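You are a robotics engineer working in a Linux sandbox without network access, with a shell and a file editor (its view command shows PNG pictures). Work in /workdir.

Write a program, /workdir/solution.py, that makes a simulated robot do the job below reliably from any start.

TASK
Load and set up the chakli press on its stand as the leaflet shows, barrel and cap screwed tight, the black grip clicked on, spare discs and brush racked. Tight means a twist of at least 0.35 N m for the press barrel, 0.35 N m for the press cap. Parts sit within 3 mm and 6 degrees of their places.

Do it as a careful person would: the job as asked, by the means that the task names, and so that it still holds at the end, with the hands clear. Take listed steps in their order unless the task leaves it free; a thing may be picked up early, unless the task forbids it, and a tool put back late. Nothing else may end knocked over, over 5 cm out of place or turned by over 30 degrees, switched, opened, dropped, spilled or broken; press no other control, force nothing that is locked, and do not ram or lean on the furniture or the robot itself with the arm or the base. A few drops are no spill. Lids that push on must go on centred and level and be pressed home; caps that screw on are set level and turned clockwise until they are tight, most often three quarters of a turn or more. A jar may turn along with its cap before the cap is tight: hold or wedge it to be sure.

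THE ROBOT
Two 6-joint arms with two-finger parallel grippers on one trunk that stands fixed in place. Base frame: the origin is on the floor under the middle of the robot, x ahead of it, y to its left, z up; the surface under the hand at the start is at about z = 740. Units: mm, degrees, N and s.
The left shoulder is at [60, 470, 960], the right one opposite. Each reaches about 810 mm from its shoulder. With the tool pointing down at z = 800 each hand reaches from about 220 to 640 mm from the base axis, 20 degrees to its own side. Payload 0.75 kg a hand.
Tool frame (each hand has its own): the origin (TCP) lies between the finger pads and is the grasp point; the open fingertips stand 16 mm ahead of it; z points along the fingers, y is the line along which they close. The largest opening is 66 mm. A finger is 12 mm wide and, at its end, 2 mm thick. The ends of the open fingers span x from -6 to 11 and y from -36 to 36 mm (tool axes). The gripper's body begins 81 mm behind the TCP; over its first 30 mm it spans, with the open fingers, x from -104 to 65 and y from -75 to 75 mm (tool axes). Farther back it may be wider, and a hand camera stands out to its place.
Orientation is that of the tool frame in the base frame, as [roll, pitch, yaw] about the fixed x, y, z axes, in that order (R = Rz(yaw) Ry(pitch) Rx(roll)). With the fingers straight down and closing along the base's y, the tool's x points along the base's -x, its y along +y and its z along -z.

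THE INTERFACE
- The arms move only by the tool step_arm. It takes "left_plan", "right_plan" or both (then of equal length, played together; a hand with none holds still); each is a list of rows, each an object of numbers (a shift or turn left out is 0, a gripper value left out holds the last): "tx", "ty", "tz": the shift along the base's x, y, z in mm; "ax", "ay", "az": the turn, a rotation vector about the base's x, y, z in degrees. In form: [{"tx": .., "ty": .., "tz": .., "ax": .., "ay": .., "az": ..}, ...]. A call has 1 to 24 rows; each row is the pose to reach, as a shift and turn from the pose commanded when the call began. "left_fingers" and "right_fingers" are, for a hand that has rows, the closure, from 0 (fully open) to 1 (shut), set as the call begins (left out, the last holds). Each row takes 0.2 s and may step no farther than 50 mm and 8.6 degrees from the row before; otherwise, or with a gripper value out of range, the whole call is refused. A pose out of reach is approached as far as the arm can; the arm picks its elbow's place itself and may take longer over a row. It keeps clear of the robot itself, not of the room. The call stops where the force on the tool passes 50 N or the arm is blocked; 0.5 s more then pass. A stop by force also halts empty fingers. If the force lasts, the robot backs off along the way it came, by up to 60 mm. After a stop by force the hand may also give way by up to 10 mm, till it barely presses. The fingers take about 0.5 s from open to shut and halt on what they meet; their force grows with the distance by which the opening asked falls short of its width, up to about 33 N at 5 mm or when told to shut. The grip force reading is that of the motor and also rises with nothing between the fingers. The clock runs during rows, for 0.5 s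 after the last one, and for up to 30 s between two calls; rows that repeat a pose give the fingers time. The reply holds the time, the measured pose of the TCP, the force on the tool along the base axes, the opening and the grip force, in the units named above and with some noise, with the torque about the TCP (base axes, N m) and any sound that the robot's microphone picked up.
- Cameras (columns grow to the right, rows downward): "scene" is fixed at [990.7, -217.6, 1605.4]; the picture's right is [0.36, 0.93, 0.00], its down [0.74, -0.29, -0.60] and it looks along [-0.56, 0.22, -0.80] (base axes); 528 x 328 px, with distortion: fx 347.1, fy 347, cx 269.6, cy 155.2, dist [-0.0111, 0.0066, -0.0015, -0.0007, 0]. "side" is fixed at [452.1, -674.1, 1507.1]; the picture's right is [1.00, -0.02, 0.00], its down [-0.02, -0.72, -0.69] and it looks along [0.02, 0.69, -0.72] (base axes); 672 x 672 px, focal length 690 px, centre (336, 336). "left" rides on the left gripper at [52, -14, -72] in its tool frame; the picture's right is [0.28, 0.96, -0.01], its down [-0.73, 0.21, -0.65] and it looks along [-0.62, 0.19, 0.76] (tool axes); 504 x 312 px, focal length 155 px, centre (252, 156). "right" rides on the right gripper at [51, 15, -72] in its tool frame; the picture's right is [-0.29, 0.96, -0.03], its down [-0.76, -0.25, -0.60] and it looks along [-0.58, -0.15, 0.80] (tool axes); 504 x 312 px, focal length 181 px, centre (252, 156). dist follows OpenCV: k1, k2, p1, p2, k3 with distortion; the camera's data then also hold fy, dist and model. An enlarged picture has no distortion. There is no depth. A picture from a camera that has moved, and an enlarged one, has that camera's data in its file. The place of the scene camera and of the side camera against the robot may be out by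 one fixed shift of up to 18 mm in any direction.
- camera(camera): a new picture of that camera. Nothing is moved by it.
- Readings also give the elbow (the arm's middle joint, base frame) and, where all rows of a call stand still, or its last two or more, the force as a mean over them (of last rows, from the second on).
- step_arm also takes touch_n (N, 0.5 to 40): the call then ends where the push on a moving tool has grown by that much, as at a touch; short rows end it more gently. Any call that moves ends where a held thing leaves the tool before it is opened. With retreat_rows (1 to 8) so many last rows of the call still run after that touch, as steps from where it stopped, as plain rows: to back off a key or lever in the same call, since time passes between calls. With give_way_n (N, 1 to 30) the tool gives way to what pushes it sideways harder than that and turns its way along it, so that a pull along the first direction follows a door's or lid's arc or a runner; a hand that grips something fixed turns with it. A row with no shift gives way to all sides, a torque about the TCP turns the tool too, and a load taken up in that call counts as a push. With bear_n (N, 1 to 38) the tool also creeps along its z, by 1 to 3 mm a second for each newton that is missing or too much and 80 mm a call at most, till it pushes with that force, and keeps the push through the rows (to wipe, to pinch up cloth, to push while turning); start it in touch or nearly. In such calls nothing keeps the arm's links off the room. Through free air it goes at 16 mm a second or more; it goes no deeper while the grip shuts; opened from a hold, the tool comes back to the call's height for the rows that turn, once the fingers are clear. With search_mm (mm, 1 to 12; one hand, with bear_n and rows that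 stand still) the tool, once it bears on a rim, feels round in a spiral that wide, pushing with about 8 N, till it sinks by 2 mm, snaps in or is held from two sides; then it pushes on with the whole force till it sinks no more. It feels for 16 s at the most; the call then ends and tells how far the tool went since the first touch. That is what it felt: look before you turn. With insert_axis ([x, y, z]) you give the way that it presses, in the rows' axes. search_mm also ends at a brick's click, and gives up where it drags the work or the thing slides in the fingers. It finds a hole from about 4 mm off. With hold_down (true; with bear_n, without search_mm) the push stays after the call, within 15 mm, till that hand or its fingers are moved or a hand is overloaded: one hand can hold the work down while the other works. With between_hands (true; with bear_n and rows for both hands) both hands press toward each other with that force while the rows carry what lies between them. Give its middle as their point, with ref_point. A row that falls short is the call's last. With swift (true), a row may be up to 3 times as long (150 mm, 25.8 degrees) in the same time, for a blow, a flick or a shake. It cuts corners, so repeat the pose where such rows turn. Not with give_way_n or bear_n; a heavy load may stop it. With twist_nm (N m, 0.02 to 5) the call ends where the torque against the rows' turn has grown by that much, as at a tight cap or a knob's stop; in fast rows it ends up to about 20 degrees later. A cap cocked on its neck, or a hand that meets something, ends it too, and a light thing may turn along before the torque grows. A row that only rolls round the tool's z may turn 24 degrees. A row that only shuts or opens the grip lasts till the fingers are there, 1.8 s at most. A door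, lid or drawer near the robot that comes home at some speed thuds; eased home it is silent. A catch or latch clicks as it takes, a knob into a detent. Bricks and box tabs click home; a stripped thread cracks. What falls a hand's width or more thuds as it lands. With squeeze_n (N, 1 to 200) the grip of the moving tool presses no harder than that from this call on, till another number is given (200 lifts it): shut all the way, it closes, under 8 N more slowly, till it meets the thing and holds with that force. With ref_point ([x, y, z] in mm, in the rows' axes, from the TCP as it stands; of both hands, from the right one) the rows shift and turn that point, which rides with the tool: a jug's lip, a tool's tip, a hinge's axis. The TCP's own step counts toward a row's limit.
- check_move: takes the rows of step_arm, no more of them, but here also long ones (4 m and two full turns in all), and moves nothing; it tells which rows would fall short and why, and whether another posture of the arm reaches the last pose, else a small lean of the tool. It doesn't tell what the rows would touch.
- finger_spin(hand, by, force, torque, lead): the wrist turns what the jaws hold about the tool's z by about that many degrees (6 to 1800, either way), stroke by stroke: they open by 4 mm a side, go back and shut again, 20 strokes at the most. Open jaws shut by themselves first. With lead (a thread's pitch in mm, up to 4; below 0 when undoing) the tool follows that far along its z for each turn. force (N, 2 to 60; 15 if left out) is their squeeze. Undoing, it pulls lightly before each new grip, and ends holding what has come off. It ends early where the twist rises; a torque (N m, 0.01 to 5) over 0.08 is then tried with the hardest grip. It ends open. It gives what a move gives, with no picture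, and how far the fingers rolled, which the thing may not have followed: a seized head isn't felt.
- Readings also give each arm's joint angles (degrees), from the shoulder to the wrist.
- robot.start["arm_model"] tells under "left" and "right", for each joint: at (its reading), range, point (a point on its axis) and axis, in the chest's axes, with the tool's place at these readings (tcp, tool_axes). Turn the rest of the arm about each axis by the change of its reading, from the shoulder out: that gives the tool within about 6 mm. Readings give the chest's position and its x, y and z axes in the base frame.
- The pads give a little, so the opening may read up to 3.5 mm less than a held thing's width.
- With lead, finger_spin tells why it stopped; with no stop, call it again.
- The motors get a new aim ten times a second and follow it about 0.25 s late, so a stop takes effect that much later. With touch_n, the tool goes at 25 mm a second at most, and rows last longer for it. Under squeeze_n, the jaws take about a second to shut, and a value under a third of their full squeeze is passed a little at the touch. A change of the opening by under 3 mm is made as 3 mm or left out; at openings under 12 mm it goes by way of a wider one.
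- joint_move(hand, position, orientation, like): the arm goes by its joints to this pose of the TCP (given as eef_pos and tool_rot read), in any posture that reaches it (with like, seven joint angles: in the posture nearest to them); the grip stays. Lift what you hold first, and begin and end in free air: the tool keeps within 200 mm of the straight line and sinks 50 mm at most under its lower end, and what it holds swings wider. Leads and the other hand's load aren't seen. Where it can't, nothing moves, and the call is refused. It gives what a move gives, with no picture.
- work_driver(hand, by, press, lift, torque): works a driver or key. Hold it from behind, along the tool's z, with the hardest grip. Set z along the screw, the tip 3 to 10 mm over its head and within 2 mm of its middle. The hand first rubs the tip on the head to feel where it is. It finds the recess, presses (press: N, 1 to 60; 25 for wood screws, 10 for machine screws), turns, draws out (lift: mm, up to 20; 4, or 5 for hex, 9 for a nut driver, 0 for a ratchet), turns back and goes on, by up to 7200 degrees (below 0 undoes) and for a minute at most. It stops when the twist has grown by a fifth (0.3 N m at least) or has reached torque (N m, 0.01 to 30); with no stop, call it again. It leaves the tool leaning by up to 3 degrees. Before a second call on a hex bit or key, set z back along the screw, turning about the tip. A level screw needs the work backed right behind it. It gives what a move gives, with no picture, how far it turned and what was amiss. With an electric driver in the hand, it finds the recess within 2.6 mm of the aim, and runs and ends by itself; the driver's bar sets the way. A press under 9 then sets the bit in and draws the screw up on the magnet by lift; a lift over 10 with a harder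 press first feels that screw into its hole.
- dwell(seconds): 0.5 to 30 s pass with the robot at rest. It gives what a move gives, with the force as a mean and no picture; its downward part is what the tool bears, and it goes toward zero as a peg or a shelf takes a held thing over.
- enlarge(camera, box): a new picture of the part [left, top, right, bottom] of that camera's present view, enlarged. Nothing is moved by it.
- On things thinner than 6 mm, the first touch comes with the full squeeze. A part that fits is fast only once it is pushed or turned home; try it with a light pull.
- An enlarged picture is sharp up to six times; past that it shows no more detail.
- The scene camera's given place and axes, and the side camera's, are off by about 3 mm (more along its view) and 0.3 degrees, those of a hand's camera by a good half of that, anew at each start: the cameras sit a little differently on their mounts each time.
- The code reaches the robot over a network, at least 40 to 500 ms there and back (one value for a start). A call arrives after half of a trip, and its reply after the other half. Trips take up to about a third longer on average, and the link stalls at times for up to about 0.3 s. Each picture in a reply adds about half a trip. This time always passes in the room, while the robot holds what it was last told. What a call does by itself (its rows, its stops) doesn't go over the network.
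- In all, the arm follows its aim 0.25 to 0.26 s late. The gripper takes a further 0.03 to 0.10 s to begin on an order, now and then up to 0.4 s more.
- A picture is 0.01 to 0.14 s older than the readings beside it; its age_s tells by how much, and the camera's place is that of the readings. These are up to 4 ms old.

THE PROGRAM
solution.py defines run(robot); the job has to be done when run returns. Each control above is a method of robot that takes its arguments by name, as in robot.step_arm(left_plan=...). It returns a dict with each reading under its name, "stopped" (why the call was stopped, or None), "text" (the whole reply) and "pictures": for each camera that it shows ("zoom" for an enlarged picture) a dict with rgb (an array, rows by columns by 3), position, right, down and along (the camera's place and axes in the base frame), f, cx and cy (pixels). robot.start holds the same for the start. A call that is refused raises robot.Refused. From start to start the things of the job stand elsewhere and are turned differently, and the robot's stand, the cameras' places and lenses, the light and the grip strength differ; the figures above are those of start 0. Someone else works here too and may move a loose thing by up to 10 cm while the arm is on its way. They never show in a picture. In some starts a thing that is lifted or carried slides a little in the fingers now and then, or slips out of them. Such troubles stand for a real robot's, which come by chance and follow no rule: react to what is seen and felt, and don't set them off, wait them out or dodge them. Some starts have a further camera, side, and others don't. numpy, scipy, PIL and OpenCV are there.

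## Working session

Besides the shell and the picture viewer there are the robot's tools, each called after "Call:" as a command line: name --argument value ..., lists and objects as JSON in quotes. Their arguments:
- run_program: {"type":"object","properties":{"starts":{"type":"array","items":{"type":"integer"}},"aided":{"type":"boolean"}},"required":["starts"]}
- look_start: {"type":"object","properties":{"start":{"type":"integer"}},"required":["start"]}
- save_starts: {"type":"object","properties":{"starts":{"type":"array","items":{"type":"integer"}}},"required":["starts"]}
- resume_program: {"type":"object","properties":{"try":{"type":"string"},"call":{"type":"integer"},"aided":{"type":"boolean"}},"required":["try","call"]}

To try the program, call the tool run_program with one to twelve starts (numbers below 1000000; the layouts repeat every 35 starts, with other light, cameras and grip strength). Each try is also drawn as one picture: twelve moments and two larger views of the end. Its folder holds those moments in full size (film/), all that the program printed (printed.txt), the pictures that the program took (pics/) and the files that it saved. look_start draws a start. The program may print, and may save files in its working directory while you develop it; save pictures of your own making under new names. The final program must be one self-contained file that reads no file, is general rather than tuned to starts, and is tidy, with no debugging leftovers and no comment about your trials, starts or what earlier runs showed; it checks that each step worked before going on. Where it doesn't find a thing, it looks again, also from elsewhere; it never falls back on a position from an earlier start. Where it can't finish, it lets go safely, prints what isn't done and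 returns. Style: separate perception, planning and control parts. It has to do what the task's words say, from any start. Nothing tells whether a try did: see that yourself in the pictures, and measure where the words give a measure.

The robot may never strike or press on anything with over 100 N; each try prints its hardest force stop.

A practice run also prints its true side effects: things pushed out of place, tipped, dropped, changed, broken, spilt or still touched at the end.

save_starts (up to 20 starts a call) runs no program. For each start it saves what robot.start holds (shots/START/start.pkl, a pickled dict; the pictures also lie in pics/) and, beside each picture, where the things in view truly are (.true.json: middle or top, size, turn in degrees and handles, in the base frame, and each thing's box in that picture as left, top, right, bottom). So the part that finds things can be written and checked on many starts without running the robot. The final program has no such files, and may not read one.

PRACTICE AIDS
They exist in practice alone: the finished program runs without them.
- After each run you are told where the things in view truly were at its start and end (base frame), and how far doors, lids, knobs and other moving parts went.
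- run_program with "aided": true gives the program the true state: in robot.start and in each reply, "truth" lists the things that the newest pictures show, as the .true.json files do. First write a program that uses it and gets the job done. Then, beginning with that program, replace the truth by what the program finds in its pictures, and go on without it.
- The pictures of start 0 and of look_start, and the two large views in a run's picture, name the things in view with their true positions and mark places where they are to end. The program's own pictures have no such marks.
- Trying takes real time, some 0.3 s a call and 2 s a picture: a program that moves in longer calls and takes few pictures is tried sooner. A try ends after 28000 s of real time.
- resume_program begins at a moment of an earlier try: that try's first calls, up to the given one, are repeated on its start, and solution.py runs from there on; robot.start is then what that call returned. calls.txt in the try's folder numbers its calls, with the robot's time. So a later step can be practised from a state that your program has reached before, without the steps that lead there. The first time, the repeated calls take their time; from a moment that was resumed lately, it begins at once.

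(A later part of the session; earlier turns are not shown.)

Call:
run_program --starts '[257,258,259,260,262,263,264,265,266,267,268,269]'

```text
start 257: the program ran to its end; ended at 1745 s after 828 calls; force stops 0; side effects: none; picture: runs/060_start257/film.png
truly, at the start (base frame, mm): press stand middle [391.0, -2.0, 764.0], turned -15.0 degrees; steel press disc middle [375.0, -305.0, 775.0], turned 98.0 degrees; steel press disc middle [404.0, -301.0, 775.0], turned 98.0 degrees; steel press disc middle [432.0, -298.0, 775.0], turned 98.0 degrees; steel press disc middle [461.0, -294.0, 775.0], turned 98.0 degrees; steel press disc middle [490.0, -290.0, 775.0], turned 98.0 degrees; steel press disc middle [518.0, -286.0, 775.0], turned 98.0 degrees; six sided press ring middle [515.0, 289.0, 763.0], turned -69.0 degrees; brass star disc middle [331.0, -221.0, 764.0], turned -70.0 degrees; dough roll middle [576.0, 410.0, 770.0], turned -17.0 degrees; press plunger middle [393.0, 421.0, 797.0], turned 74.0 degrees; steel wing grip middle [327.0, 306.0, 765.0], turned 85.0 degrees; blue disc brush middle [473.0, -211.0, 795.0], turned 55.0 degrees; press barrel middle [481.0, 380.0, 780.0], turned -129.0 degrees; press cap middle [454.0, 230.0, 768.0], turned -150.0 degrees; black palm grip middle [408.0, -184.0, 767.0], turned 133.0 degrees
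truly, at the end (base frame, mm): press stand middle [341.0, -2.0, 764.0], turned -33.0 degrees; steel press disc middle [309.0, 72.0, 776.0], turned 57.0 degrees; steel press disc middle [331.0, 56.0, 776.0], turned 57.0 degrees; steel press disc middle [355.0, 42.0, 776.0], turned 57.0 degrees; steel press disc middle [377.0, 28.0, 776.0], turned 57.0 degrees; steel press disc middle [400.0, 13.0, 776.0], turned 57.0 degrees; steel press disc middle [422.0, -2.0, 776.0], turned 57.0 degrees; six sided press ring middle [326.0, -27.0, 769.0], turned -154.0 degrees; brass star disc middle [327.0, -28.0, 767.0], turned -90.0 degrees; dough roll middle [326.0, -25.0, 797.0], turned -79.0 degrees; press plunger middle [326.0, -27.0, 867.0], turned -39.0 degrees; steel wing grip middle [325.0, -27.0, 839.0], turned 147.0 degrees; blue disc brush middle [378.0, -87.0, 808.0], turned 123.0 degrees; press barrel middle [326.0, -27.0, 811.0], turned -78.0 degrees; press cap middle [326.0, -27.0, 855.0], turned 74.0 degrees; black palm grip middle [326.0, -27.0, 909.0], turned -179.0 degrees

start 258: the program ran to its end; ended at 1569 s after 849 calls; force stops 0; side effects: none; picture: runs/060_start258/film.png
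truly, at the start (base frame, mm): press stand middle [421.0, -86.0, 755.0], turned -7.0 degrees; steel press disc middle [320.0, -444.0, 766.0], turned 86.0 degrees; steel press disc middle [368.0, -440.0, 766.0], turned 92.0 degrees; steel press disc middle [397.0, -439.0, 766.0], turned 92.0 degrees; steel press disc middle [426.0, -439.0, 766.0], turned 92.0 degrees; steel press disc middle [455.0, -438.0, 766.0], turned 92.0 degrees; steel press disc middle [484.0, -437.0, 766.0], turned 92.0 degrees; six sided press ring middle [516.0, 109.0, 754.0], turned -130.0 degrees; brass star disc middle [297.0, -347.0, 754.0], turned 119.0 degrees; dough roll middle [326.0, 71.0, 773.0], turned -159.0 degrees; press plunger middle [349.0, 310.0, 788.0], turned -141.0 degrees; steel wing grip middle [317.0, 200.0, 756.0], turned 92.0 degrees; blue disc brush middle [446.0, -344.0, 785.0], turned -29.0 degrees; press barrel middle [512.0, 190.0, 771.0], turned -26.0 degrees; press cap middle [418.0, 111.0, 759.0], turned 21.0 degrees; black palm grip middle [374.0, -340.0, 757.0], turned -88.0 degrees
truly, at the end (base frame, mm): press stand middle [379.0, -56.0, 755.0], turned -8.0 degrees; steel press disc middle [319.0, -2.0, 766.0], turned 82.0 degrees; steel press disc middle [346.0, -5.0, 766.0], turned 81.0 degrees; steel press disc middle [373.0, -10.0, 766.0], turned 82.0 degrees; steel press disc middle [400.0, -15.0, 766.0], turned 82.0 degrees; steel press disc middle [426.0, -19.0, 766.0], turned 81.0 degrees; steel press disc middle [453.0, -21.0, 766.0], turned 81.0 degrees; six sided press ring middle [375.0, -85.0, 760.0], turned -130.0 degrees; brass star disc middle [376.0, -85.0, 758.0], turned -172.0 degrees; dough roll middle [374.0, -87.0, 787.0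], turned 171.0 degrees; press plunger middle [375.0, -85.0, 858.0], turned 27.0 degrees; steel wing grip middle [375.0, -85.0, 830.0], turned 174.0 degrees; blue disc brush middle [449.0, -117.0, 799.0], turned 92.0 degrees; press barrel middle [375.0, -85.0, 802.0], turned 126.0 degrees; press cap middle [375.0, -85.0, 846.0], turned 100.0 degrees; black palm grip middle [375.0, -85.0, 900.0], turned -107.0 degrees
The dough has landed 3.3 mm off the barrel's middle, where the fingers cannot reach it.

start 259: the program ran to its end; ended at 1752 s after 904 calls; force stops 0; side effects: none; picture: runs/060_start259/film.png
truly, at the start (base frame, mm): press stand middle [510.0, 1.0, 771.0], turned -84.0 degrees; steel press disc middle [374.0, -279.0, 782.0], turned 90.0 degrees; steel press disc middle [403.0, -279.0, 782.0], turned 90.0 degrees; steel press disc middle [432.0, -279.0, 782.0], turned 90.0 degrees; steel press disc middle [462.0, -279.0, 782.0], turned 90.0 degrees; steel press disc middle [491.0, -279.0, 782.0], turned 90.0 degrees; steel press disc middle [521.0, -279.0, 782.0], turned 90.0 degrees; six sided press ring middle [575.0, 250.0, 770.0], turned -23.0 degrees; brass star disc middle [332.0, -185.0, 770.0], turned 91.0 degrees; dough roll middle [506.0, 411.0, 790.0], turned -59.0 degrees; press plunger middle [496.0, 319.0, 804.0], turned -118.0 degrees; steel wing grip middle [379.0, 315.0, 772.0], turned 106.0 degrees; blue disc brush middle [493.0, -200.0, 802.0], turned -6.0 degrees; press barrel middle [616.0, 336.0, 787.0], turned -68.0 degrees; press cap middle [482.0, 231.0, 775.0], turned 129.0 degrees; black palm grip middle [377.0, 16.0, 762.0], turned 67.0 degrees
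truly, at the end (base frame, mm): press stand middle [355.0, -11.0, 771.0], turned -86.0 degrees; steel press disc middle [398.0, 34.0, 782.0], turned -176.0 degrees; steel press disc middle [399.0, 6.0, 782.0], turned -176.0 degrees; steel press disc middle [401.0, -21.0, 782.0], turned -176.0 degrees; steel press disc middle [402.0, -49.0, 782.0], turned -175.0 degrees; steel press disc middle [405.0, -76.0, 782.0], turned 4.0 degrees; six sided press ring middle [326.0, -12.0, 776.0], turned -86.0 degrees; brass star disc middle [325.0, -13.0, 774.0], turned 94.0 degrees; dough roll middle [325.0, -14.0, 804.0], turned -143.0 degrees; press plunger middle [326.0, -13.0, 875.0], turned -162.0 degrees; steel wing grip middle [326.0, -13.0, 847.0], turned -85.0 degrees; blue disc brush middle [310.0, -93.0, 816.0], turned 28.0 degrees; press barrel middle [326.0, -12.0, 819.0], turned -59.0 degrees; press cap middle [326.0, -12.0, 864.0], turned -31.0 degrees; black palm grip middle [326.0, -13.0, 918.0], turned 84.0 degrees; napkin middle [324.0, -647.0, 763.0], its own corners [[372.0, -600.0, 749.0], [396.0, -685.0, 768.0], [351.0, -758.0, 749.0], [216.0, -568.0, 749.0]], 38% lying open

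start 260: the program ran to its end; ended at 1806 s after 896 calls; force stops 0; side effects: none; picture: runs/060_start260/film.png
truly, at the start (base frame, mm): press stand middle [555.0, -115.0, 756.0], turned -1.0 degrees; steel press disc middle [427.0, -414.0, 767.0], turned 97.0 degrees; steel press disc middle [476.0, -394.0, 768.0], turned 98.0 degrees; steel press disc middle [506.0, -390.0, 768.0], turned 98.0 degrees; steel press disc middle [537.0, -386.0, 768.0], turned 98.0 degrees; steel press disc middle [568.0, -381.0, 768.0], turned 98.0 degrees; steel press disc middle [618.0, -360.0, 767.0], turned 103.0 degrees; six sided press ring middle [583.0, 154.0, 754.0], turned -3.0 degrees; brass star disc middle [394.0, -311.0, 755.0], turned 107.0 degrees; dough roll middle [382.0, 312.0, 774.0], turned 62.0 degrees; press plunger middle [650.0, 292.0, 777.0], turned 3.0 degrees; steel wing grip middle [379.0, 199.0, 756.0], turned 114.0 degrees; blue disc brush middle [570.0, -284.0, 788.0], turned -69.0 degrees; press barrel middle [574.0, 311.0, 772.0], turned 94.0 degrees; press cap middle [568.0, 18.0, 746.0], turned -82.0 degrees; black palm grip middle [471.0, -303.0, 758.0], turned 108.0 degrees
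truly, at the end (base frame, mm): press stand middle [432.0, -50.0, 756.0], turned -8.0 degrees; steel press disc middle [367.0, 8.0, 768.0], turned 82.0 degrees; steel press disc middle [395.0, 3.0, 768.0], turned 82.0 degrees; steel press disc middle [424.0, 0.0, 767.0], turned 83.0 degrees; steel press disc middle [453.0, -5.0, 768.0], turned 82.0 degrees; steel press disc middle [482.0, -9.0, 768.0], turned 82.0 degrees; steel press disc middle [511.0, -12.0, 768.0], turned 82.0 degrees; six sided press ring middle [428.0, -81.0, 761.0], turned -70.0 degrees; brass star disc middle [429.0, -82.0, 759.0], turned 118.0 degrees; dough roll middle [427.0, -78.0, 790.0], turned -126.0 degrees; press plunger middle [428.0, -82.0, 866.0], turned -64.0 degrees; steel wing grip middle [429.0, -82.0, 836.0], turned -5.0 degrees; blue disc brush middle [508.0, -115.0, 803.0], turned -57.0 degrees; press barrel middle [428.0, -81.0, 806.0], turned 145.0 degrees; press cap middle [428.0, -81.0, 854.0], turned 81.0 degrees; black palm grip middle [428.0, -82.0, 911.0], turned 110.0 degrees

start 262: the program ran to its end; ended at 1766 s after 977 calls; force stops 0; side effects: none; picture: runs/060_start262/film.png
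truly, at the start (base frame, mm): press stand middle [448.0, -31.0, 766.0], turned 104.0 degrees; steel press disc middle [412.0, -315.0, 778.0], turned 87.0 degrees; steel press disc middle [442.0, -317.0, 778.0], turned 87.0 degrees; steel press disc middle [472.0, -318.0, 778.0], turned 87.0 degrees; steel press disc middle [502.0, -320.0, 778.0], turned 87.0 degrees; steel press disc middle [531.0, -321.0, 778.0], turned 87.0 degrees; steel press disc middle [561.0, -322.0, 778.0], turned 87.0 degrees; six sided press ring middle [534.0, 193.0, 765.0], turned 89.0 degrees; brass star disc middle [381.0, -225.0, 766.0], turned 116.0 degrees; dough roll middle [627.0, 345.0, 761.0], turned 94.0 degrees; press plunger middle [436.0, 320.0, 800.0], turned 110.0 degrees; steel wing grip middle [334.0, 224.0, 768.0], turned 85.0 degrees; blue disc brush middle [541.0, -243.0, 798.0], turned -96.0 degrees; press barrel middle [501.0, 330.0, 781.0], turned 168.0 degrees; press cap middle [450.0, 151.0, 770.0], turned 45.0 degrees; black palm grip middle [453.0, -210.0, 769.0], turned 25.0 degrees
truly, at the end (base frame, mm): press stand middle [345.0, -27.0, 766.0], turned 106.0 degrees; steel press disc middle [321.0, -106.0, 778.0], turned 16.0 degrees; steel press disc middle [312.0, -80.0, 778.0], turned 16.0 degrees; steel press disc middle [304.0, -53.0, 778.0], turned 16.0 degrees; steel press disc middle [297.0, -27.0, 778.0], turned 16.0 degrees; steel press disc middle [289.0, 0.0, 778.0], turned 15.0 degrees; steel press disc middle [281.0, 27.0, 778.0], turned -164.0 degrees; six sided press ring middle [374.0, -19.0, 771.0], turned -16.0 degrees; brass star disc middle [373.0, -20.0, 770.0], turned 83.0 degrees; dough roll middle [373.0, -19.0, 799.0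], turned -127.0 degrees; press plunger middle [374.0, -20.0, 872.0], turned 36.0 degrees; steel wing grip middle [374.0, -19.0, 843.0], turned -119.0 degrees; blue disc brush middle [373.0, 63.0, 812.0], turned -91.0 degrees; press barrel middle [374.0, -19.0, 814.0], turned -12.0 degrees; press cap middle [374.0, -19.0, 860.0], turned -45.0 degrees; black palm grip middle [374.0, -19.0, 915.0], turned 88.0 degrees

start 263: the program ran to its end; ended at 1772 s after 898 calls; force stops 0; side effects: none; picture: runs/060_start263/film.png
truly, at the start (base frame, mm): press stand middle [479.0, 47.0, 771.0], turned 160.0 degrees; steel press disc middle [455.0, -244.0, 782.0], turned 90.0 degrees; steel press disc middle [486.0, -244.0, 782.0], turned 90.0 degrees; steel press disc middle [517.0, -244.0, 782.0], turned 90.0 degrees; steel press disc middle [548.0, -245.0, 782.0], turned 90.0 degrees; steel press disc middle [579.0, -245.0, 782.0], turned 90.0 degrees; steel press disc middle [610.0, -245.0, 782.0], turned 90.0 degrees; six sided press ring middle [582.0, 254.0, 768.0], turned -97.0 degrees; brass star disc middle [411.0, -151.0, 770.0], turned 123.0 degrees; dough roll middle [470.0, 299.0, 788.0], turned -138.0 degrees; press plunger middle [365.0, 411.0, 804.0], turned 107.0 degrees; steel wing grip middle [376.0, 308.0, 769.0], turned 109.0 degrees; blue disc brush middle [588.0, -175.0, 803.0], turned -15.0 degrees; press barrel middle [579.0, 421.0, 786.0], turned 176.0 degrees; press cap middle [479.0, 207.0, 773.0], turned -130.0 degrees; black palm grip middle [514.0, -144.0, 773.0], turned 108.0 degrees
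truly, at the end (base frame, mm): press stand middle [428.0, 52.0, 771.0], turned 162.0 degrees; steel press disc middle [482.0, -15.0, 783.0], turned 72.0 degrees; steel press disc middle [454.0, -5.0, 782.0], turned 72.0 degrees; steel press disc middle [428.0, 4.0, 782.0], turned 72.0 degrees; steel press disc middle [400.0, 13.0, 783.0], turned 72.0 degrees; steel press disc middle [373.0, 20.0, 782.0], turned 73.0 degrees; steel press disc middle [344.0, 30.0, 783.0], turned -108.0 degrees; six sided press ring middle [437.0, 82.0, 776.0], turned 160.0 degrees; brass star disc middle [437.0, 82.0, 774.0], turned 47.0 degrees; dough roll middle [437.0, 83.0, 805.0], turned -127.0 degrees; press plunger middle [437.0, 83.0, 881.0], turned 117.0 degrees; steel wing grip middle [437.0, 82.0, 851.0], turned 163.0 degrees; blue disc brush middle [365.0, 130.0, 818.0], turned 45.0 degrees; press barrel middle [437.0, 82.0, 821.0], turned -77.0 degrees; press cap middle [437.0, 82.0, 869.0], turned 110.0 degrees; black palm grip middle [437.0, 83.0, 926.0], turned 156.0 degrees

start 264: the program ran to its end; ended at 1723 s after 995 calls; force stops 0; side effects: none; picture: runs/060_start264/film.png
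truly, at the start (base frame, mm): press stand middle [455.0, -23.0, 770.0], turned 4.0 degrees; steel press disc middle [400.0, -317.0, 782.0], turned 98.0 degrees; steel press disc middle [431.0, -313.0, 782.0], turned 98.0 degrees; steel press disc middle [462.0, -309.0, 782.0], turned 98.0 degrees; steel press disc middle [493.0, -304.0, 782.0], turned 98.0 degrees; steel press disc middle [524.0, -300.0, 782.0], turned 98.0 degrees; steel press disc middle [555.0, -296.0, 782.0], turned 98.0 degrees; six sided press ring middle [490.0, 113.0, 756.0], turned 175.0 degrees; brass star disc middle [345.0, -231.0, 770.0], turned -100.0 degrees; dough roll middle [370.0, 396.0, 788.0], turned 147.0 degrees; press plunger middle [402.0, 318.0, 804.0], turned -28.0 degrees; steel wing grip middle [329.0, 280.0, 769.0], turned -101.0 degrees; blue disc brush middle [526.0, -202.0, 803.0], turned -155.0 degrees; press barrel middle [510.0, 308.0, 786.0], turned 18.0 degrees; press cap middle [443.0, 194.0, 773.0], turned 47.0 degrees; black palm grip middle [423.0, -228.0, 773.0], turned 33.0 degrees
truly, at the end (base frame, mm): press stand middle [373.0, -9.0, 770.0], turned -1.0 degrees; steel press disc middle [301.0, 40.0, 782.0], turned 89.0 degrees; steel press disc middle [330.0, 40.0, 782.0], turned 89.0 degrees; steel press disc middle [359.0, 40.0, 782.0], turned 89.0 degrees; steel press disc middle [388.0, 40.0, 782.0], turned 89.0 degrees; steel press disc middle [417.0, 39.0, 782.0], turned 89.0 degrees; steel press disc middle [447.0, 39.0, 782.0], turned 89.0 degrees; six sided press ring middle [373.0, -40.0, 776.0], turned 177.0 degrees; brass star disc middle [372.0, -41.0, 774.0], turned -96.0 degrees; dough roll middle [370.0, -41.0, 805.0], turned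 164.0 degrees; press plunger middle [372.0, -40.0, 881.0], turned -13.0 degrees; steel wing grip middle [372.0, -40.0, 851.0], turned 0.0 degrees; blue disc brush middle [439.0, -21.0, 780.0], turned 53.0 degrees; press barrel middle [373.0, -40.0, 821.0], turned 35.0 degrees; press cap middle [373.0, -40.0, 868.0], turned 23.0 degrees; black palm grip middle [372.0, -40.0, 926.0], turned 25.0 degrees
Stopped, because the brush cannot be reached. Not done: brush.

start 265: the program ran to its end; ended at 1709 s after 873 calls; force stops 0; side effects: none; picture: runs/060_start265/film.png
truly, at the start (base frame, mm): press stand middle [502.0, -1.0, 762.0], turned -101.0 degrees; steel press disc middle [373.0, -282.0, 773.0], turned 84.0 degrees; steel press disc middle [404.0, -285.0, 773.0], turned 84.0 degrees; steel press disc middle [435.0, -288.0, 773.0], turned 84.0 degrees; steel press disc middle [466.0, -292.0, 773.0], turned 84.0 degrees; steel press disc middle [496.0, -295.0, 773.0], turned 84.0 degrees; steel press disc middle [527.0, -298.0, 773.0], turned 84.0 degrees; six sided press ring middle [548.0, 229.0, 759.0], turned -94.0 degrees; brass star disc middle [342.0, -179.0, 761.0], turned -112.0 degrees; dough roll middle [425.0, 324.0, 780.0], turned 88.0 degrees; press plunger middle [500.0, 282.0, 795.0], turned 3.0 degrees; steel wing grip middle [342.0, 274.0, 761.0], turned 75.0 degrees; blue disc brush middle [504.0, -204.0, 794.0], turned 95.0 degrees; press barrel middle [561.0, 405.0, 774.0], turned 46.0 degrees; press cap middle [467.0, 194.0, 764.0], turned -33.0 degrees; black palm grip middle [434.0, -205.0, 764.0], turned -24.0 degrees
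truly, at the end (base frame, mm): press stand middle [354.0, 4.0, 762.0], turned -104.0 degrees; steel press disc middle [419.0, 62.0, 773.0], turned 166.0 degrees; steel press disc middle [410.0, 35.0, 774.0], turned 166.0 degrees; steel press disc middle [403.0, 6.0, 774.0], turned -14.0 degrees; steel press disc middle [396.0, -21.0, 774.0], turned 166.0 degrees; steel press disc middle [390.0, -50.0, 774.0], turned 166.0 degrees; steel press disc middle [384.0, -77.0, 774.0], turned 166.0 degrees; six sided press ring middle [324.0, 11.0, 767.0], turned -104.0 degrees; brass star disc middle [325.0, 11.0, 765.0], turned -67.0 degrees; dough roll middle [325.0, 9.0, 796.0], turned 45.0 degrees; press plunger middle [324.0, 10.0, 871.0], turned -30.0 degrees; steel wing grip middle [324.0, 11.0, 842.0], turned 78.0 degrees; blue disc brush middle [282.0, -63.0, 809.0], turned 110.0 degrees; press barrel middle [324.0, 11.0, 812.0], turned 75.0 degrees; press cap middle [324.0, 11.0, 859.0], turned -61.0 degrees; black palm grip middle [324.0, 10.0, 916.0], turned 10.0 degrees

start 266: the program ran to its end; ended at 1580 s after 881 calls; force stops 0; side effects: none; picture: runs/060_start266/film.png
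truly, at the start (base frame, mm): press stand middle [498.0, 115.0, 769.0], turned -102.0 degrees; steel press disc middle [398.0, -228.0, 780.0], turned 87.0 degrees; steel press disc middle [455.0, -215.0, 780.0], turned 99.0 degrees; steel press disc middle [484.0, -210.0, 780.0], turned 99.0 degrees; steel press disc middle [512.0, -206.0, 780.0], turned 99.0 degrees; steel press disc middle [541.0, -201.0, 780.0], turned 99.0 degrees; steel press disc middle [589.0, -180.0, 780.0], turned 103.0 degrees; six sided press ring middle [519.0, 302.0, 768.0], turned 57.0 degrees; brass star disc middle [370.0, -138.0, 768.0], turned -100.0 degrees; dough roll middle [415.0, 363.0, 788.0], turned -160.0 degrees; press plunger middle [474.0, 410.0, 802.0], turned -87.0 degrees; steel wing grip middle [319.0, 366.0, 771.0], turned 89.0 degrees; blue disc brush middle [540.0, -91.0, 800.0], turned 133.0 degrees; press barrel middle [560.0, 404.0, 785.0], turned 109.0 degrees; press cap middle [416.0, 297.0, 773.0], turned 159.0 degrees; black palm grip middle [448.0, -135.0, 772.0], turned -59.0 degrees
truly, at the end (base frame, mm): press stand middle [369.0, 59.0, 769.0], turned -102.0 degrees; steel press disc middle [427.0, 115.0, 780.0], turned 168.0 degrees; steel press disc middle [421.0, 89.0, 780.0], turned 168.0 degrees; steel press disc middle [416.0, 63.0, 780.0], turned 168.0 degrees; steel press disc middle [409.0, 37.0, 780.0], turned 168.0 degrees; steel press disc middle [402.0, 11.0, 780.0], turned 168.0 degrees; steel press disc middle [397.0, -16.0, 780.0], turned 168.0 degrees; six sided press ring middle [341.0, 65.0, 774.0], turned 16.0 degrees; brass star disc middle [340.0, 65.0, 772.0], turned -54.0 degrees; dough roll middle [341.0, 65.0, 801.0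], turned 163.0 degrees; press plunger middle [341.0, 66.0, 871.0], turned -132.0 degrees; steel wing grip middle [340.0, 65.0, 844.0], turned 77.0 degrees; blue disc brush middle [304.0, -5.0, 813.0], turned 104.0 degrees; press barrel middle [341.0, 65.0, 816.0], turned -21.0 degrees; press cap middle [341.0, 65.0, 860.0], turned 47.0 degrees; black palm grip middle [341.0, 66.0, 913.0], turned -71.0 degrees

start 267: the program ran to its end; ended at 1547 s after 811 calls; force stops 0; side effects: none; picture: runs/060_start267/film.png
truly, at the start (base frame, mm): press stand middle [412.0, -26.0, 756.0], turned -44.0 degrees; steel press disc middle [417.0, -340.0, 767.0], turned 95.0 degrees; steel press disc middle [465.0, -350.0, 767.0], turned 94.0 degrees; steel press disc middle [493.0, -348.0, 767.0], turned 94.0 degrees; steel press disc middle [522.0, -346.0, 767.0], turned 94.0 degrees; steel press disc middle [550.0, -344.0, 767.0], turned 94.0 degrees; steel press disc middle [597.0, -333.0, 767.0], turned 96.0 degrees; six sided press ring middle [537.0, 141.0, 754.0], turned -149.0 degrees; brass star disc middle [395.0, -265.0, 755.0], turned 118.0 degrees; dough roll middle [478.0, 411.0, 751.0], turned 177.0 degrees; press plunger middle [434.0, 249.0, 787.0], turned -81.0 degrees; steel wing grip middle [355.0, 235.0, 756.0], turned 87.0 degrees; blue disc brush middle [570.0, -243.0, 786.0], turned -149.0 degrees; press barrel middle [588.0, 365.0, 766.0], turned 42.0 degrees; press cap middle [462.0, 171.0, 759.0], turned 76.0 degrees; black palm grip middle [465.0, -271.0, 758.0], turned -55.0 degrees
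truly, at the end (base frame, mm): press stand middle [413.0, -24.0, 756.0], turned -45.0 degrees; steel press disc middle [397.0, 54.0, 767.0], turned 45.0 degrees; steel press disc middle [414.0, 34.0, 767.0], turned 45.0 degrees; steel press disc middle [434.0, 15.0, 767.0], turned 45.0 degrees; steel press disc middle [452.0, -3.0, 767.0], turned 45.0 degrees; steel press disc middle [471.0, -22.0, 767.0], turned 45.0 degrees; steel press disc middle [490.0, -41.0, 767.0], turned 45.0 degrees; six sided press ring middle [393.0, -44.0, 761.0], turned -167.0 degrees; brass star disc middle [392.0, -45.0, 759.0], turned -176.0 degrees; dough roll middle [392.0, -43.0, 788.0], turned 120.0 degrees; press plunger middle [393.0, -45.0, 857.0], turned -168.0 degrees; steel wing grip middle [393.0, -44.0, 829.0], turned -46.0 degrees; blue disc brush middle [432.0, -112.0, 799.0], turned -74.0 degrees; press barrel middle [393.0, -44.0, 802.0], turned 123.0 degrees; press cap middle [393.0, -44.0, 845.0], turned -126.0 degrees; black palm grip middle [393.0, -45.0, 898.0], turned -50.0 degrees

start 268: the simulator could not run this start; take another

start 269: the program ran to its end; ended at 1649 s after 913 calls; force stops 0; side effects: none; picture: runs/060_start269/film.png
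truly, at the start (base frame, mm): press stand middle [466.0, -42.0, 764.0], turned -11.0 degrees; steel press disc middle [402.0, -321.0, 774.0], turned 82.0 degrees; steel press disc middle [430.0, -325.0, 774.0], turned 82.0 degrees; steel press disc middle [458.0, -329.0, 774.0], turned 82.0 degrees; steel press disc middle [486.0, -333.0, 774.0], turned 82.0 degrees; steel press disc middle [514.0, -337.0, 774.0], turned 82.0 degrees; steel press disc middle [542.0, -341.0, 774.0], turned 82.0 degrees; six sided press ring middle [522.0, 180.0, 762.0], turned 31.0 degrees; brass star disc middle [378.0, -224.0, 763.0], turned 73.0 degrees; dough roll middle [437.0, 339.0, 781.0], turned 115.0 degrees; press plunger middle [478.0, 244.0, 795.0], turned 50.0 degrees; steel wing grip middle [336.0, 244.0, 764.0], turned -98.0 degrees; blue disc brush middle [518.0, -248.0, 793.0], turned 165.0 degrees; press barrel middle [512.0, 355.0, 777.0], turned 84.0 degrees; press cap middle [428.0, 177.0, 767.0], turned 97.0 degrees; black palm grip middle [436.0, -239.0, 766.0], turned 78.0 degrees
truly, at the end (base frame, mm): press stand middle [380.0, -23.0, 764.0], turned -18.0 degrees; steel press disc middle [330.0, 37.0, 774.0], turned 72.0 degrees; steel press disc middle [355.0, 29.0, 774.0], turned 72.0 degrees; steel press disc middle [380.0, 23.0, 774.0], turned 73.0 degrees; steel press disc middle [405.0, 13.0, 774.0], turned 72.0 degrees; steel press disc middle [431.0, 7.0, 774.0], turned 73.0 degrees; steel press disc middle [456.0, -1.0, 774.0], turned 72.0 degrees; six sided press ring middle [371.0, -50.0, 768.0], turned -139.0 degrees; brass star disc middle [371.0, -50.0, 767.0], turned 151.0 degrees; dough roll middle [371.0, -50.0, 795.0], turned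 -72.0 degrees; press plunger middle [372.0, -51.0, 864.0], turned -20.0 degrees; steel wing grip middle [372.0, -50.0, 836.0], turned -17.0 degrees; blue disc brush middle [437.0, -92.0, 806.0], turned -103.0 degrees; press barrel middle [371.0, -50.0, 809.0], turned -70.0 degrees; press cap middle [371.0, -50.0, 852.0], turned -26.0 degrees; black palm grip middle [372.0, -51.0, 905.0], turned 108.0 degrees
```

```bash
cd /workdir; ls; cmp solution.py final_060.py && echo same; ls runs | tail -15
```

```text
build.py
dd.py
dev.py
devhead.py
devtail.py
dn.py
e.py
ed.py
exp
final_060.py
hs.py
lg
lint.py
lt.py
mont.py
mp.py
mv.py
ovs
ph
pics
pk.py
pl.py
pp
raw.py
rb.py
rs
runs
shots
solution.py
src
start0
ta.py
tc.py
th.py
tl.py
tm.py
tr.py
tru.py
tw.py
tx.py
ty.py
tz.py
v
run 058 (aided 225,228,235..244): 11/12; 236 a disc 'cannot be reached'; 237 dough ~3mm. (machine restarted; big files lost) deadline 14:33
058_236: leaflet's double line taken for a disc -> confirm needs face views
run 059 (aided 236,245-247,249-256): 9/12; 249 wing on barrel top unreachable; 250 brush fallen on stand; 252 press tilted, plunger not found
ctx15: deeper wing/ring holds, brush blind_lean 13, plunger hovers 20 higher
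same
059_start253
059_start254
059_start255
059_start256
060_start257
060_start258
060_start259
060_start260
060_start262
060_start263
060_start264
060_start265
060_start266
060_start267
060_start269
```

```bash
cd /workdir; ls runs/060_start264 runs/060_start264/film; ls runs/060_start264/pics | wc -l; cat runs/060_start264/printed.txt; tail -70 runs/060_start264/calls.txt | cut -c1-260
```

```text
runs/060_start264:
calls.txt
film
film.png
pics
printed.txt
solution.py

runs/060_start264/film:
00_0s.png
01_57s.png
02_98s.png
03_180s.png
04_278s.png
05_432s.png
06_596s.png
07_826s.png
08_1016s.png
09_1252s.png
10_1467s.png
11_1723s.png
566
Stopped, because the brush cannot be reached. Not done: brush.
926 1603.4 s step_arm
927 1603.5 s enlarge
928 1605.6 s step_arm
929 1605.7 s enlarge
930 1607.8 s step_arm
931 1609.7 s step_arm
932 1611.3 s step_arm
933 1612.9 s step_arm
934 1613.8 s step_arm
935 1615.2 s step_arm
936 1617.2 s step_arm
937 1618.2 s step_arm
938 1620.1 s step_arm
939 1623.7 s step_arm
940 1623.8 s enlarge
941 1625.6 s step_arm
942 1625.6 s enlarge
943 1627.5 s step_arm
944 1627.5 s enlarge
945 1629.3 s step_arm
946 1629.4 s enlarge
947 1641.0 s step_arm
948 1641.0 s enlarge
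949 1643.0 s step_arm
950 1643.1 s enlarge
951 1644.9 s step_arm
952 1645.1 s enlarge
953 1646.9 s step_arm
954 1647.0 s enlarge
955 1649.6 s step_arm
956 1649.6 s enlarge
957 1651.4 s step_arm
958 1651.6 s enlarge
959 1653.6 s step_arm
960 1653.7 s enlarge
961 1655.7 s step_arm
962 1655.8 s enlarge
963 1658.8 s step_arm
964 1659.6 s joint_move
965 1663.3 s step_arm
966 1663.4 s enlarge
967 1665.4 s step_arm
968 1665.5 s enlarge
969 1667.3 s step_arm
970 1667.3 s enlarge
971 1669.1 s step_arm
972 1669.2 s enlarge
973 1671.8 s step_arm
974 1671.9 s enlarge
975 1673.7 s step_arm
976 1673.7 s enlarge
977 1675.8 s step_arm
978 1675.8 s enlarge
979 1677.8 s step_arm
980 1677.9 s enlarge
981 1687.7 s step_arm
982 1688.5 s joint_move
983 1691.5 s step_arm
984 1691.5 s enlarge
985 1694.9 s step_arm
986 1695.0 s enlarge
987 1705.8 s step_arm
988 1707.0 s step_arm
989 1707.0 s enlarge
990 1715.2 s step_arm
991 1716.4 s step_arm
992 1716.4 s enlarge
993 1718.5 s step_arm
994 1718.7 s enlarge
995 1723.1 s step_arm
```

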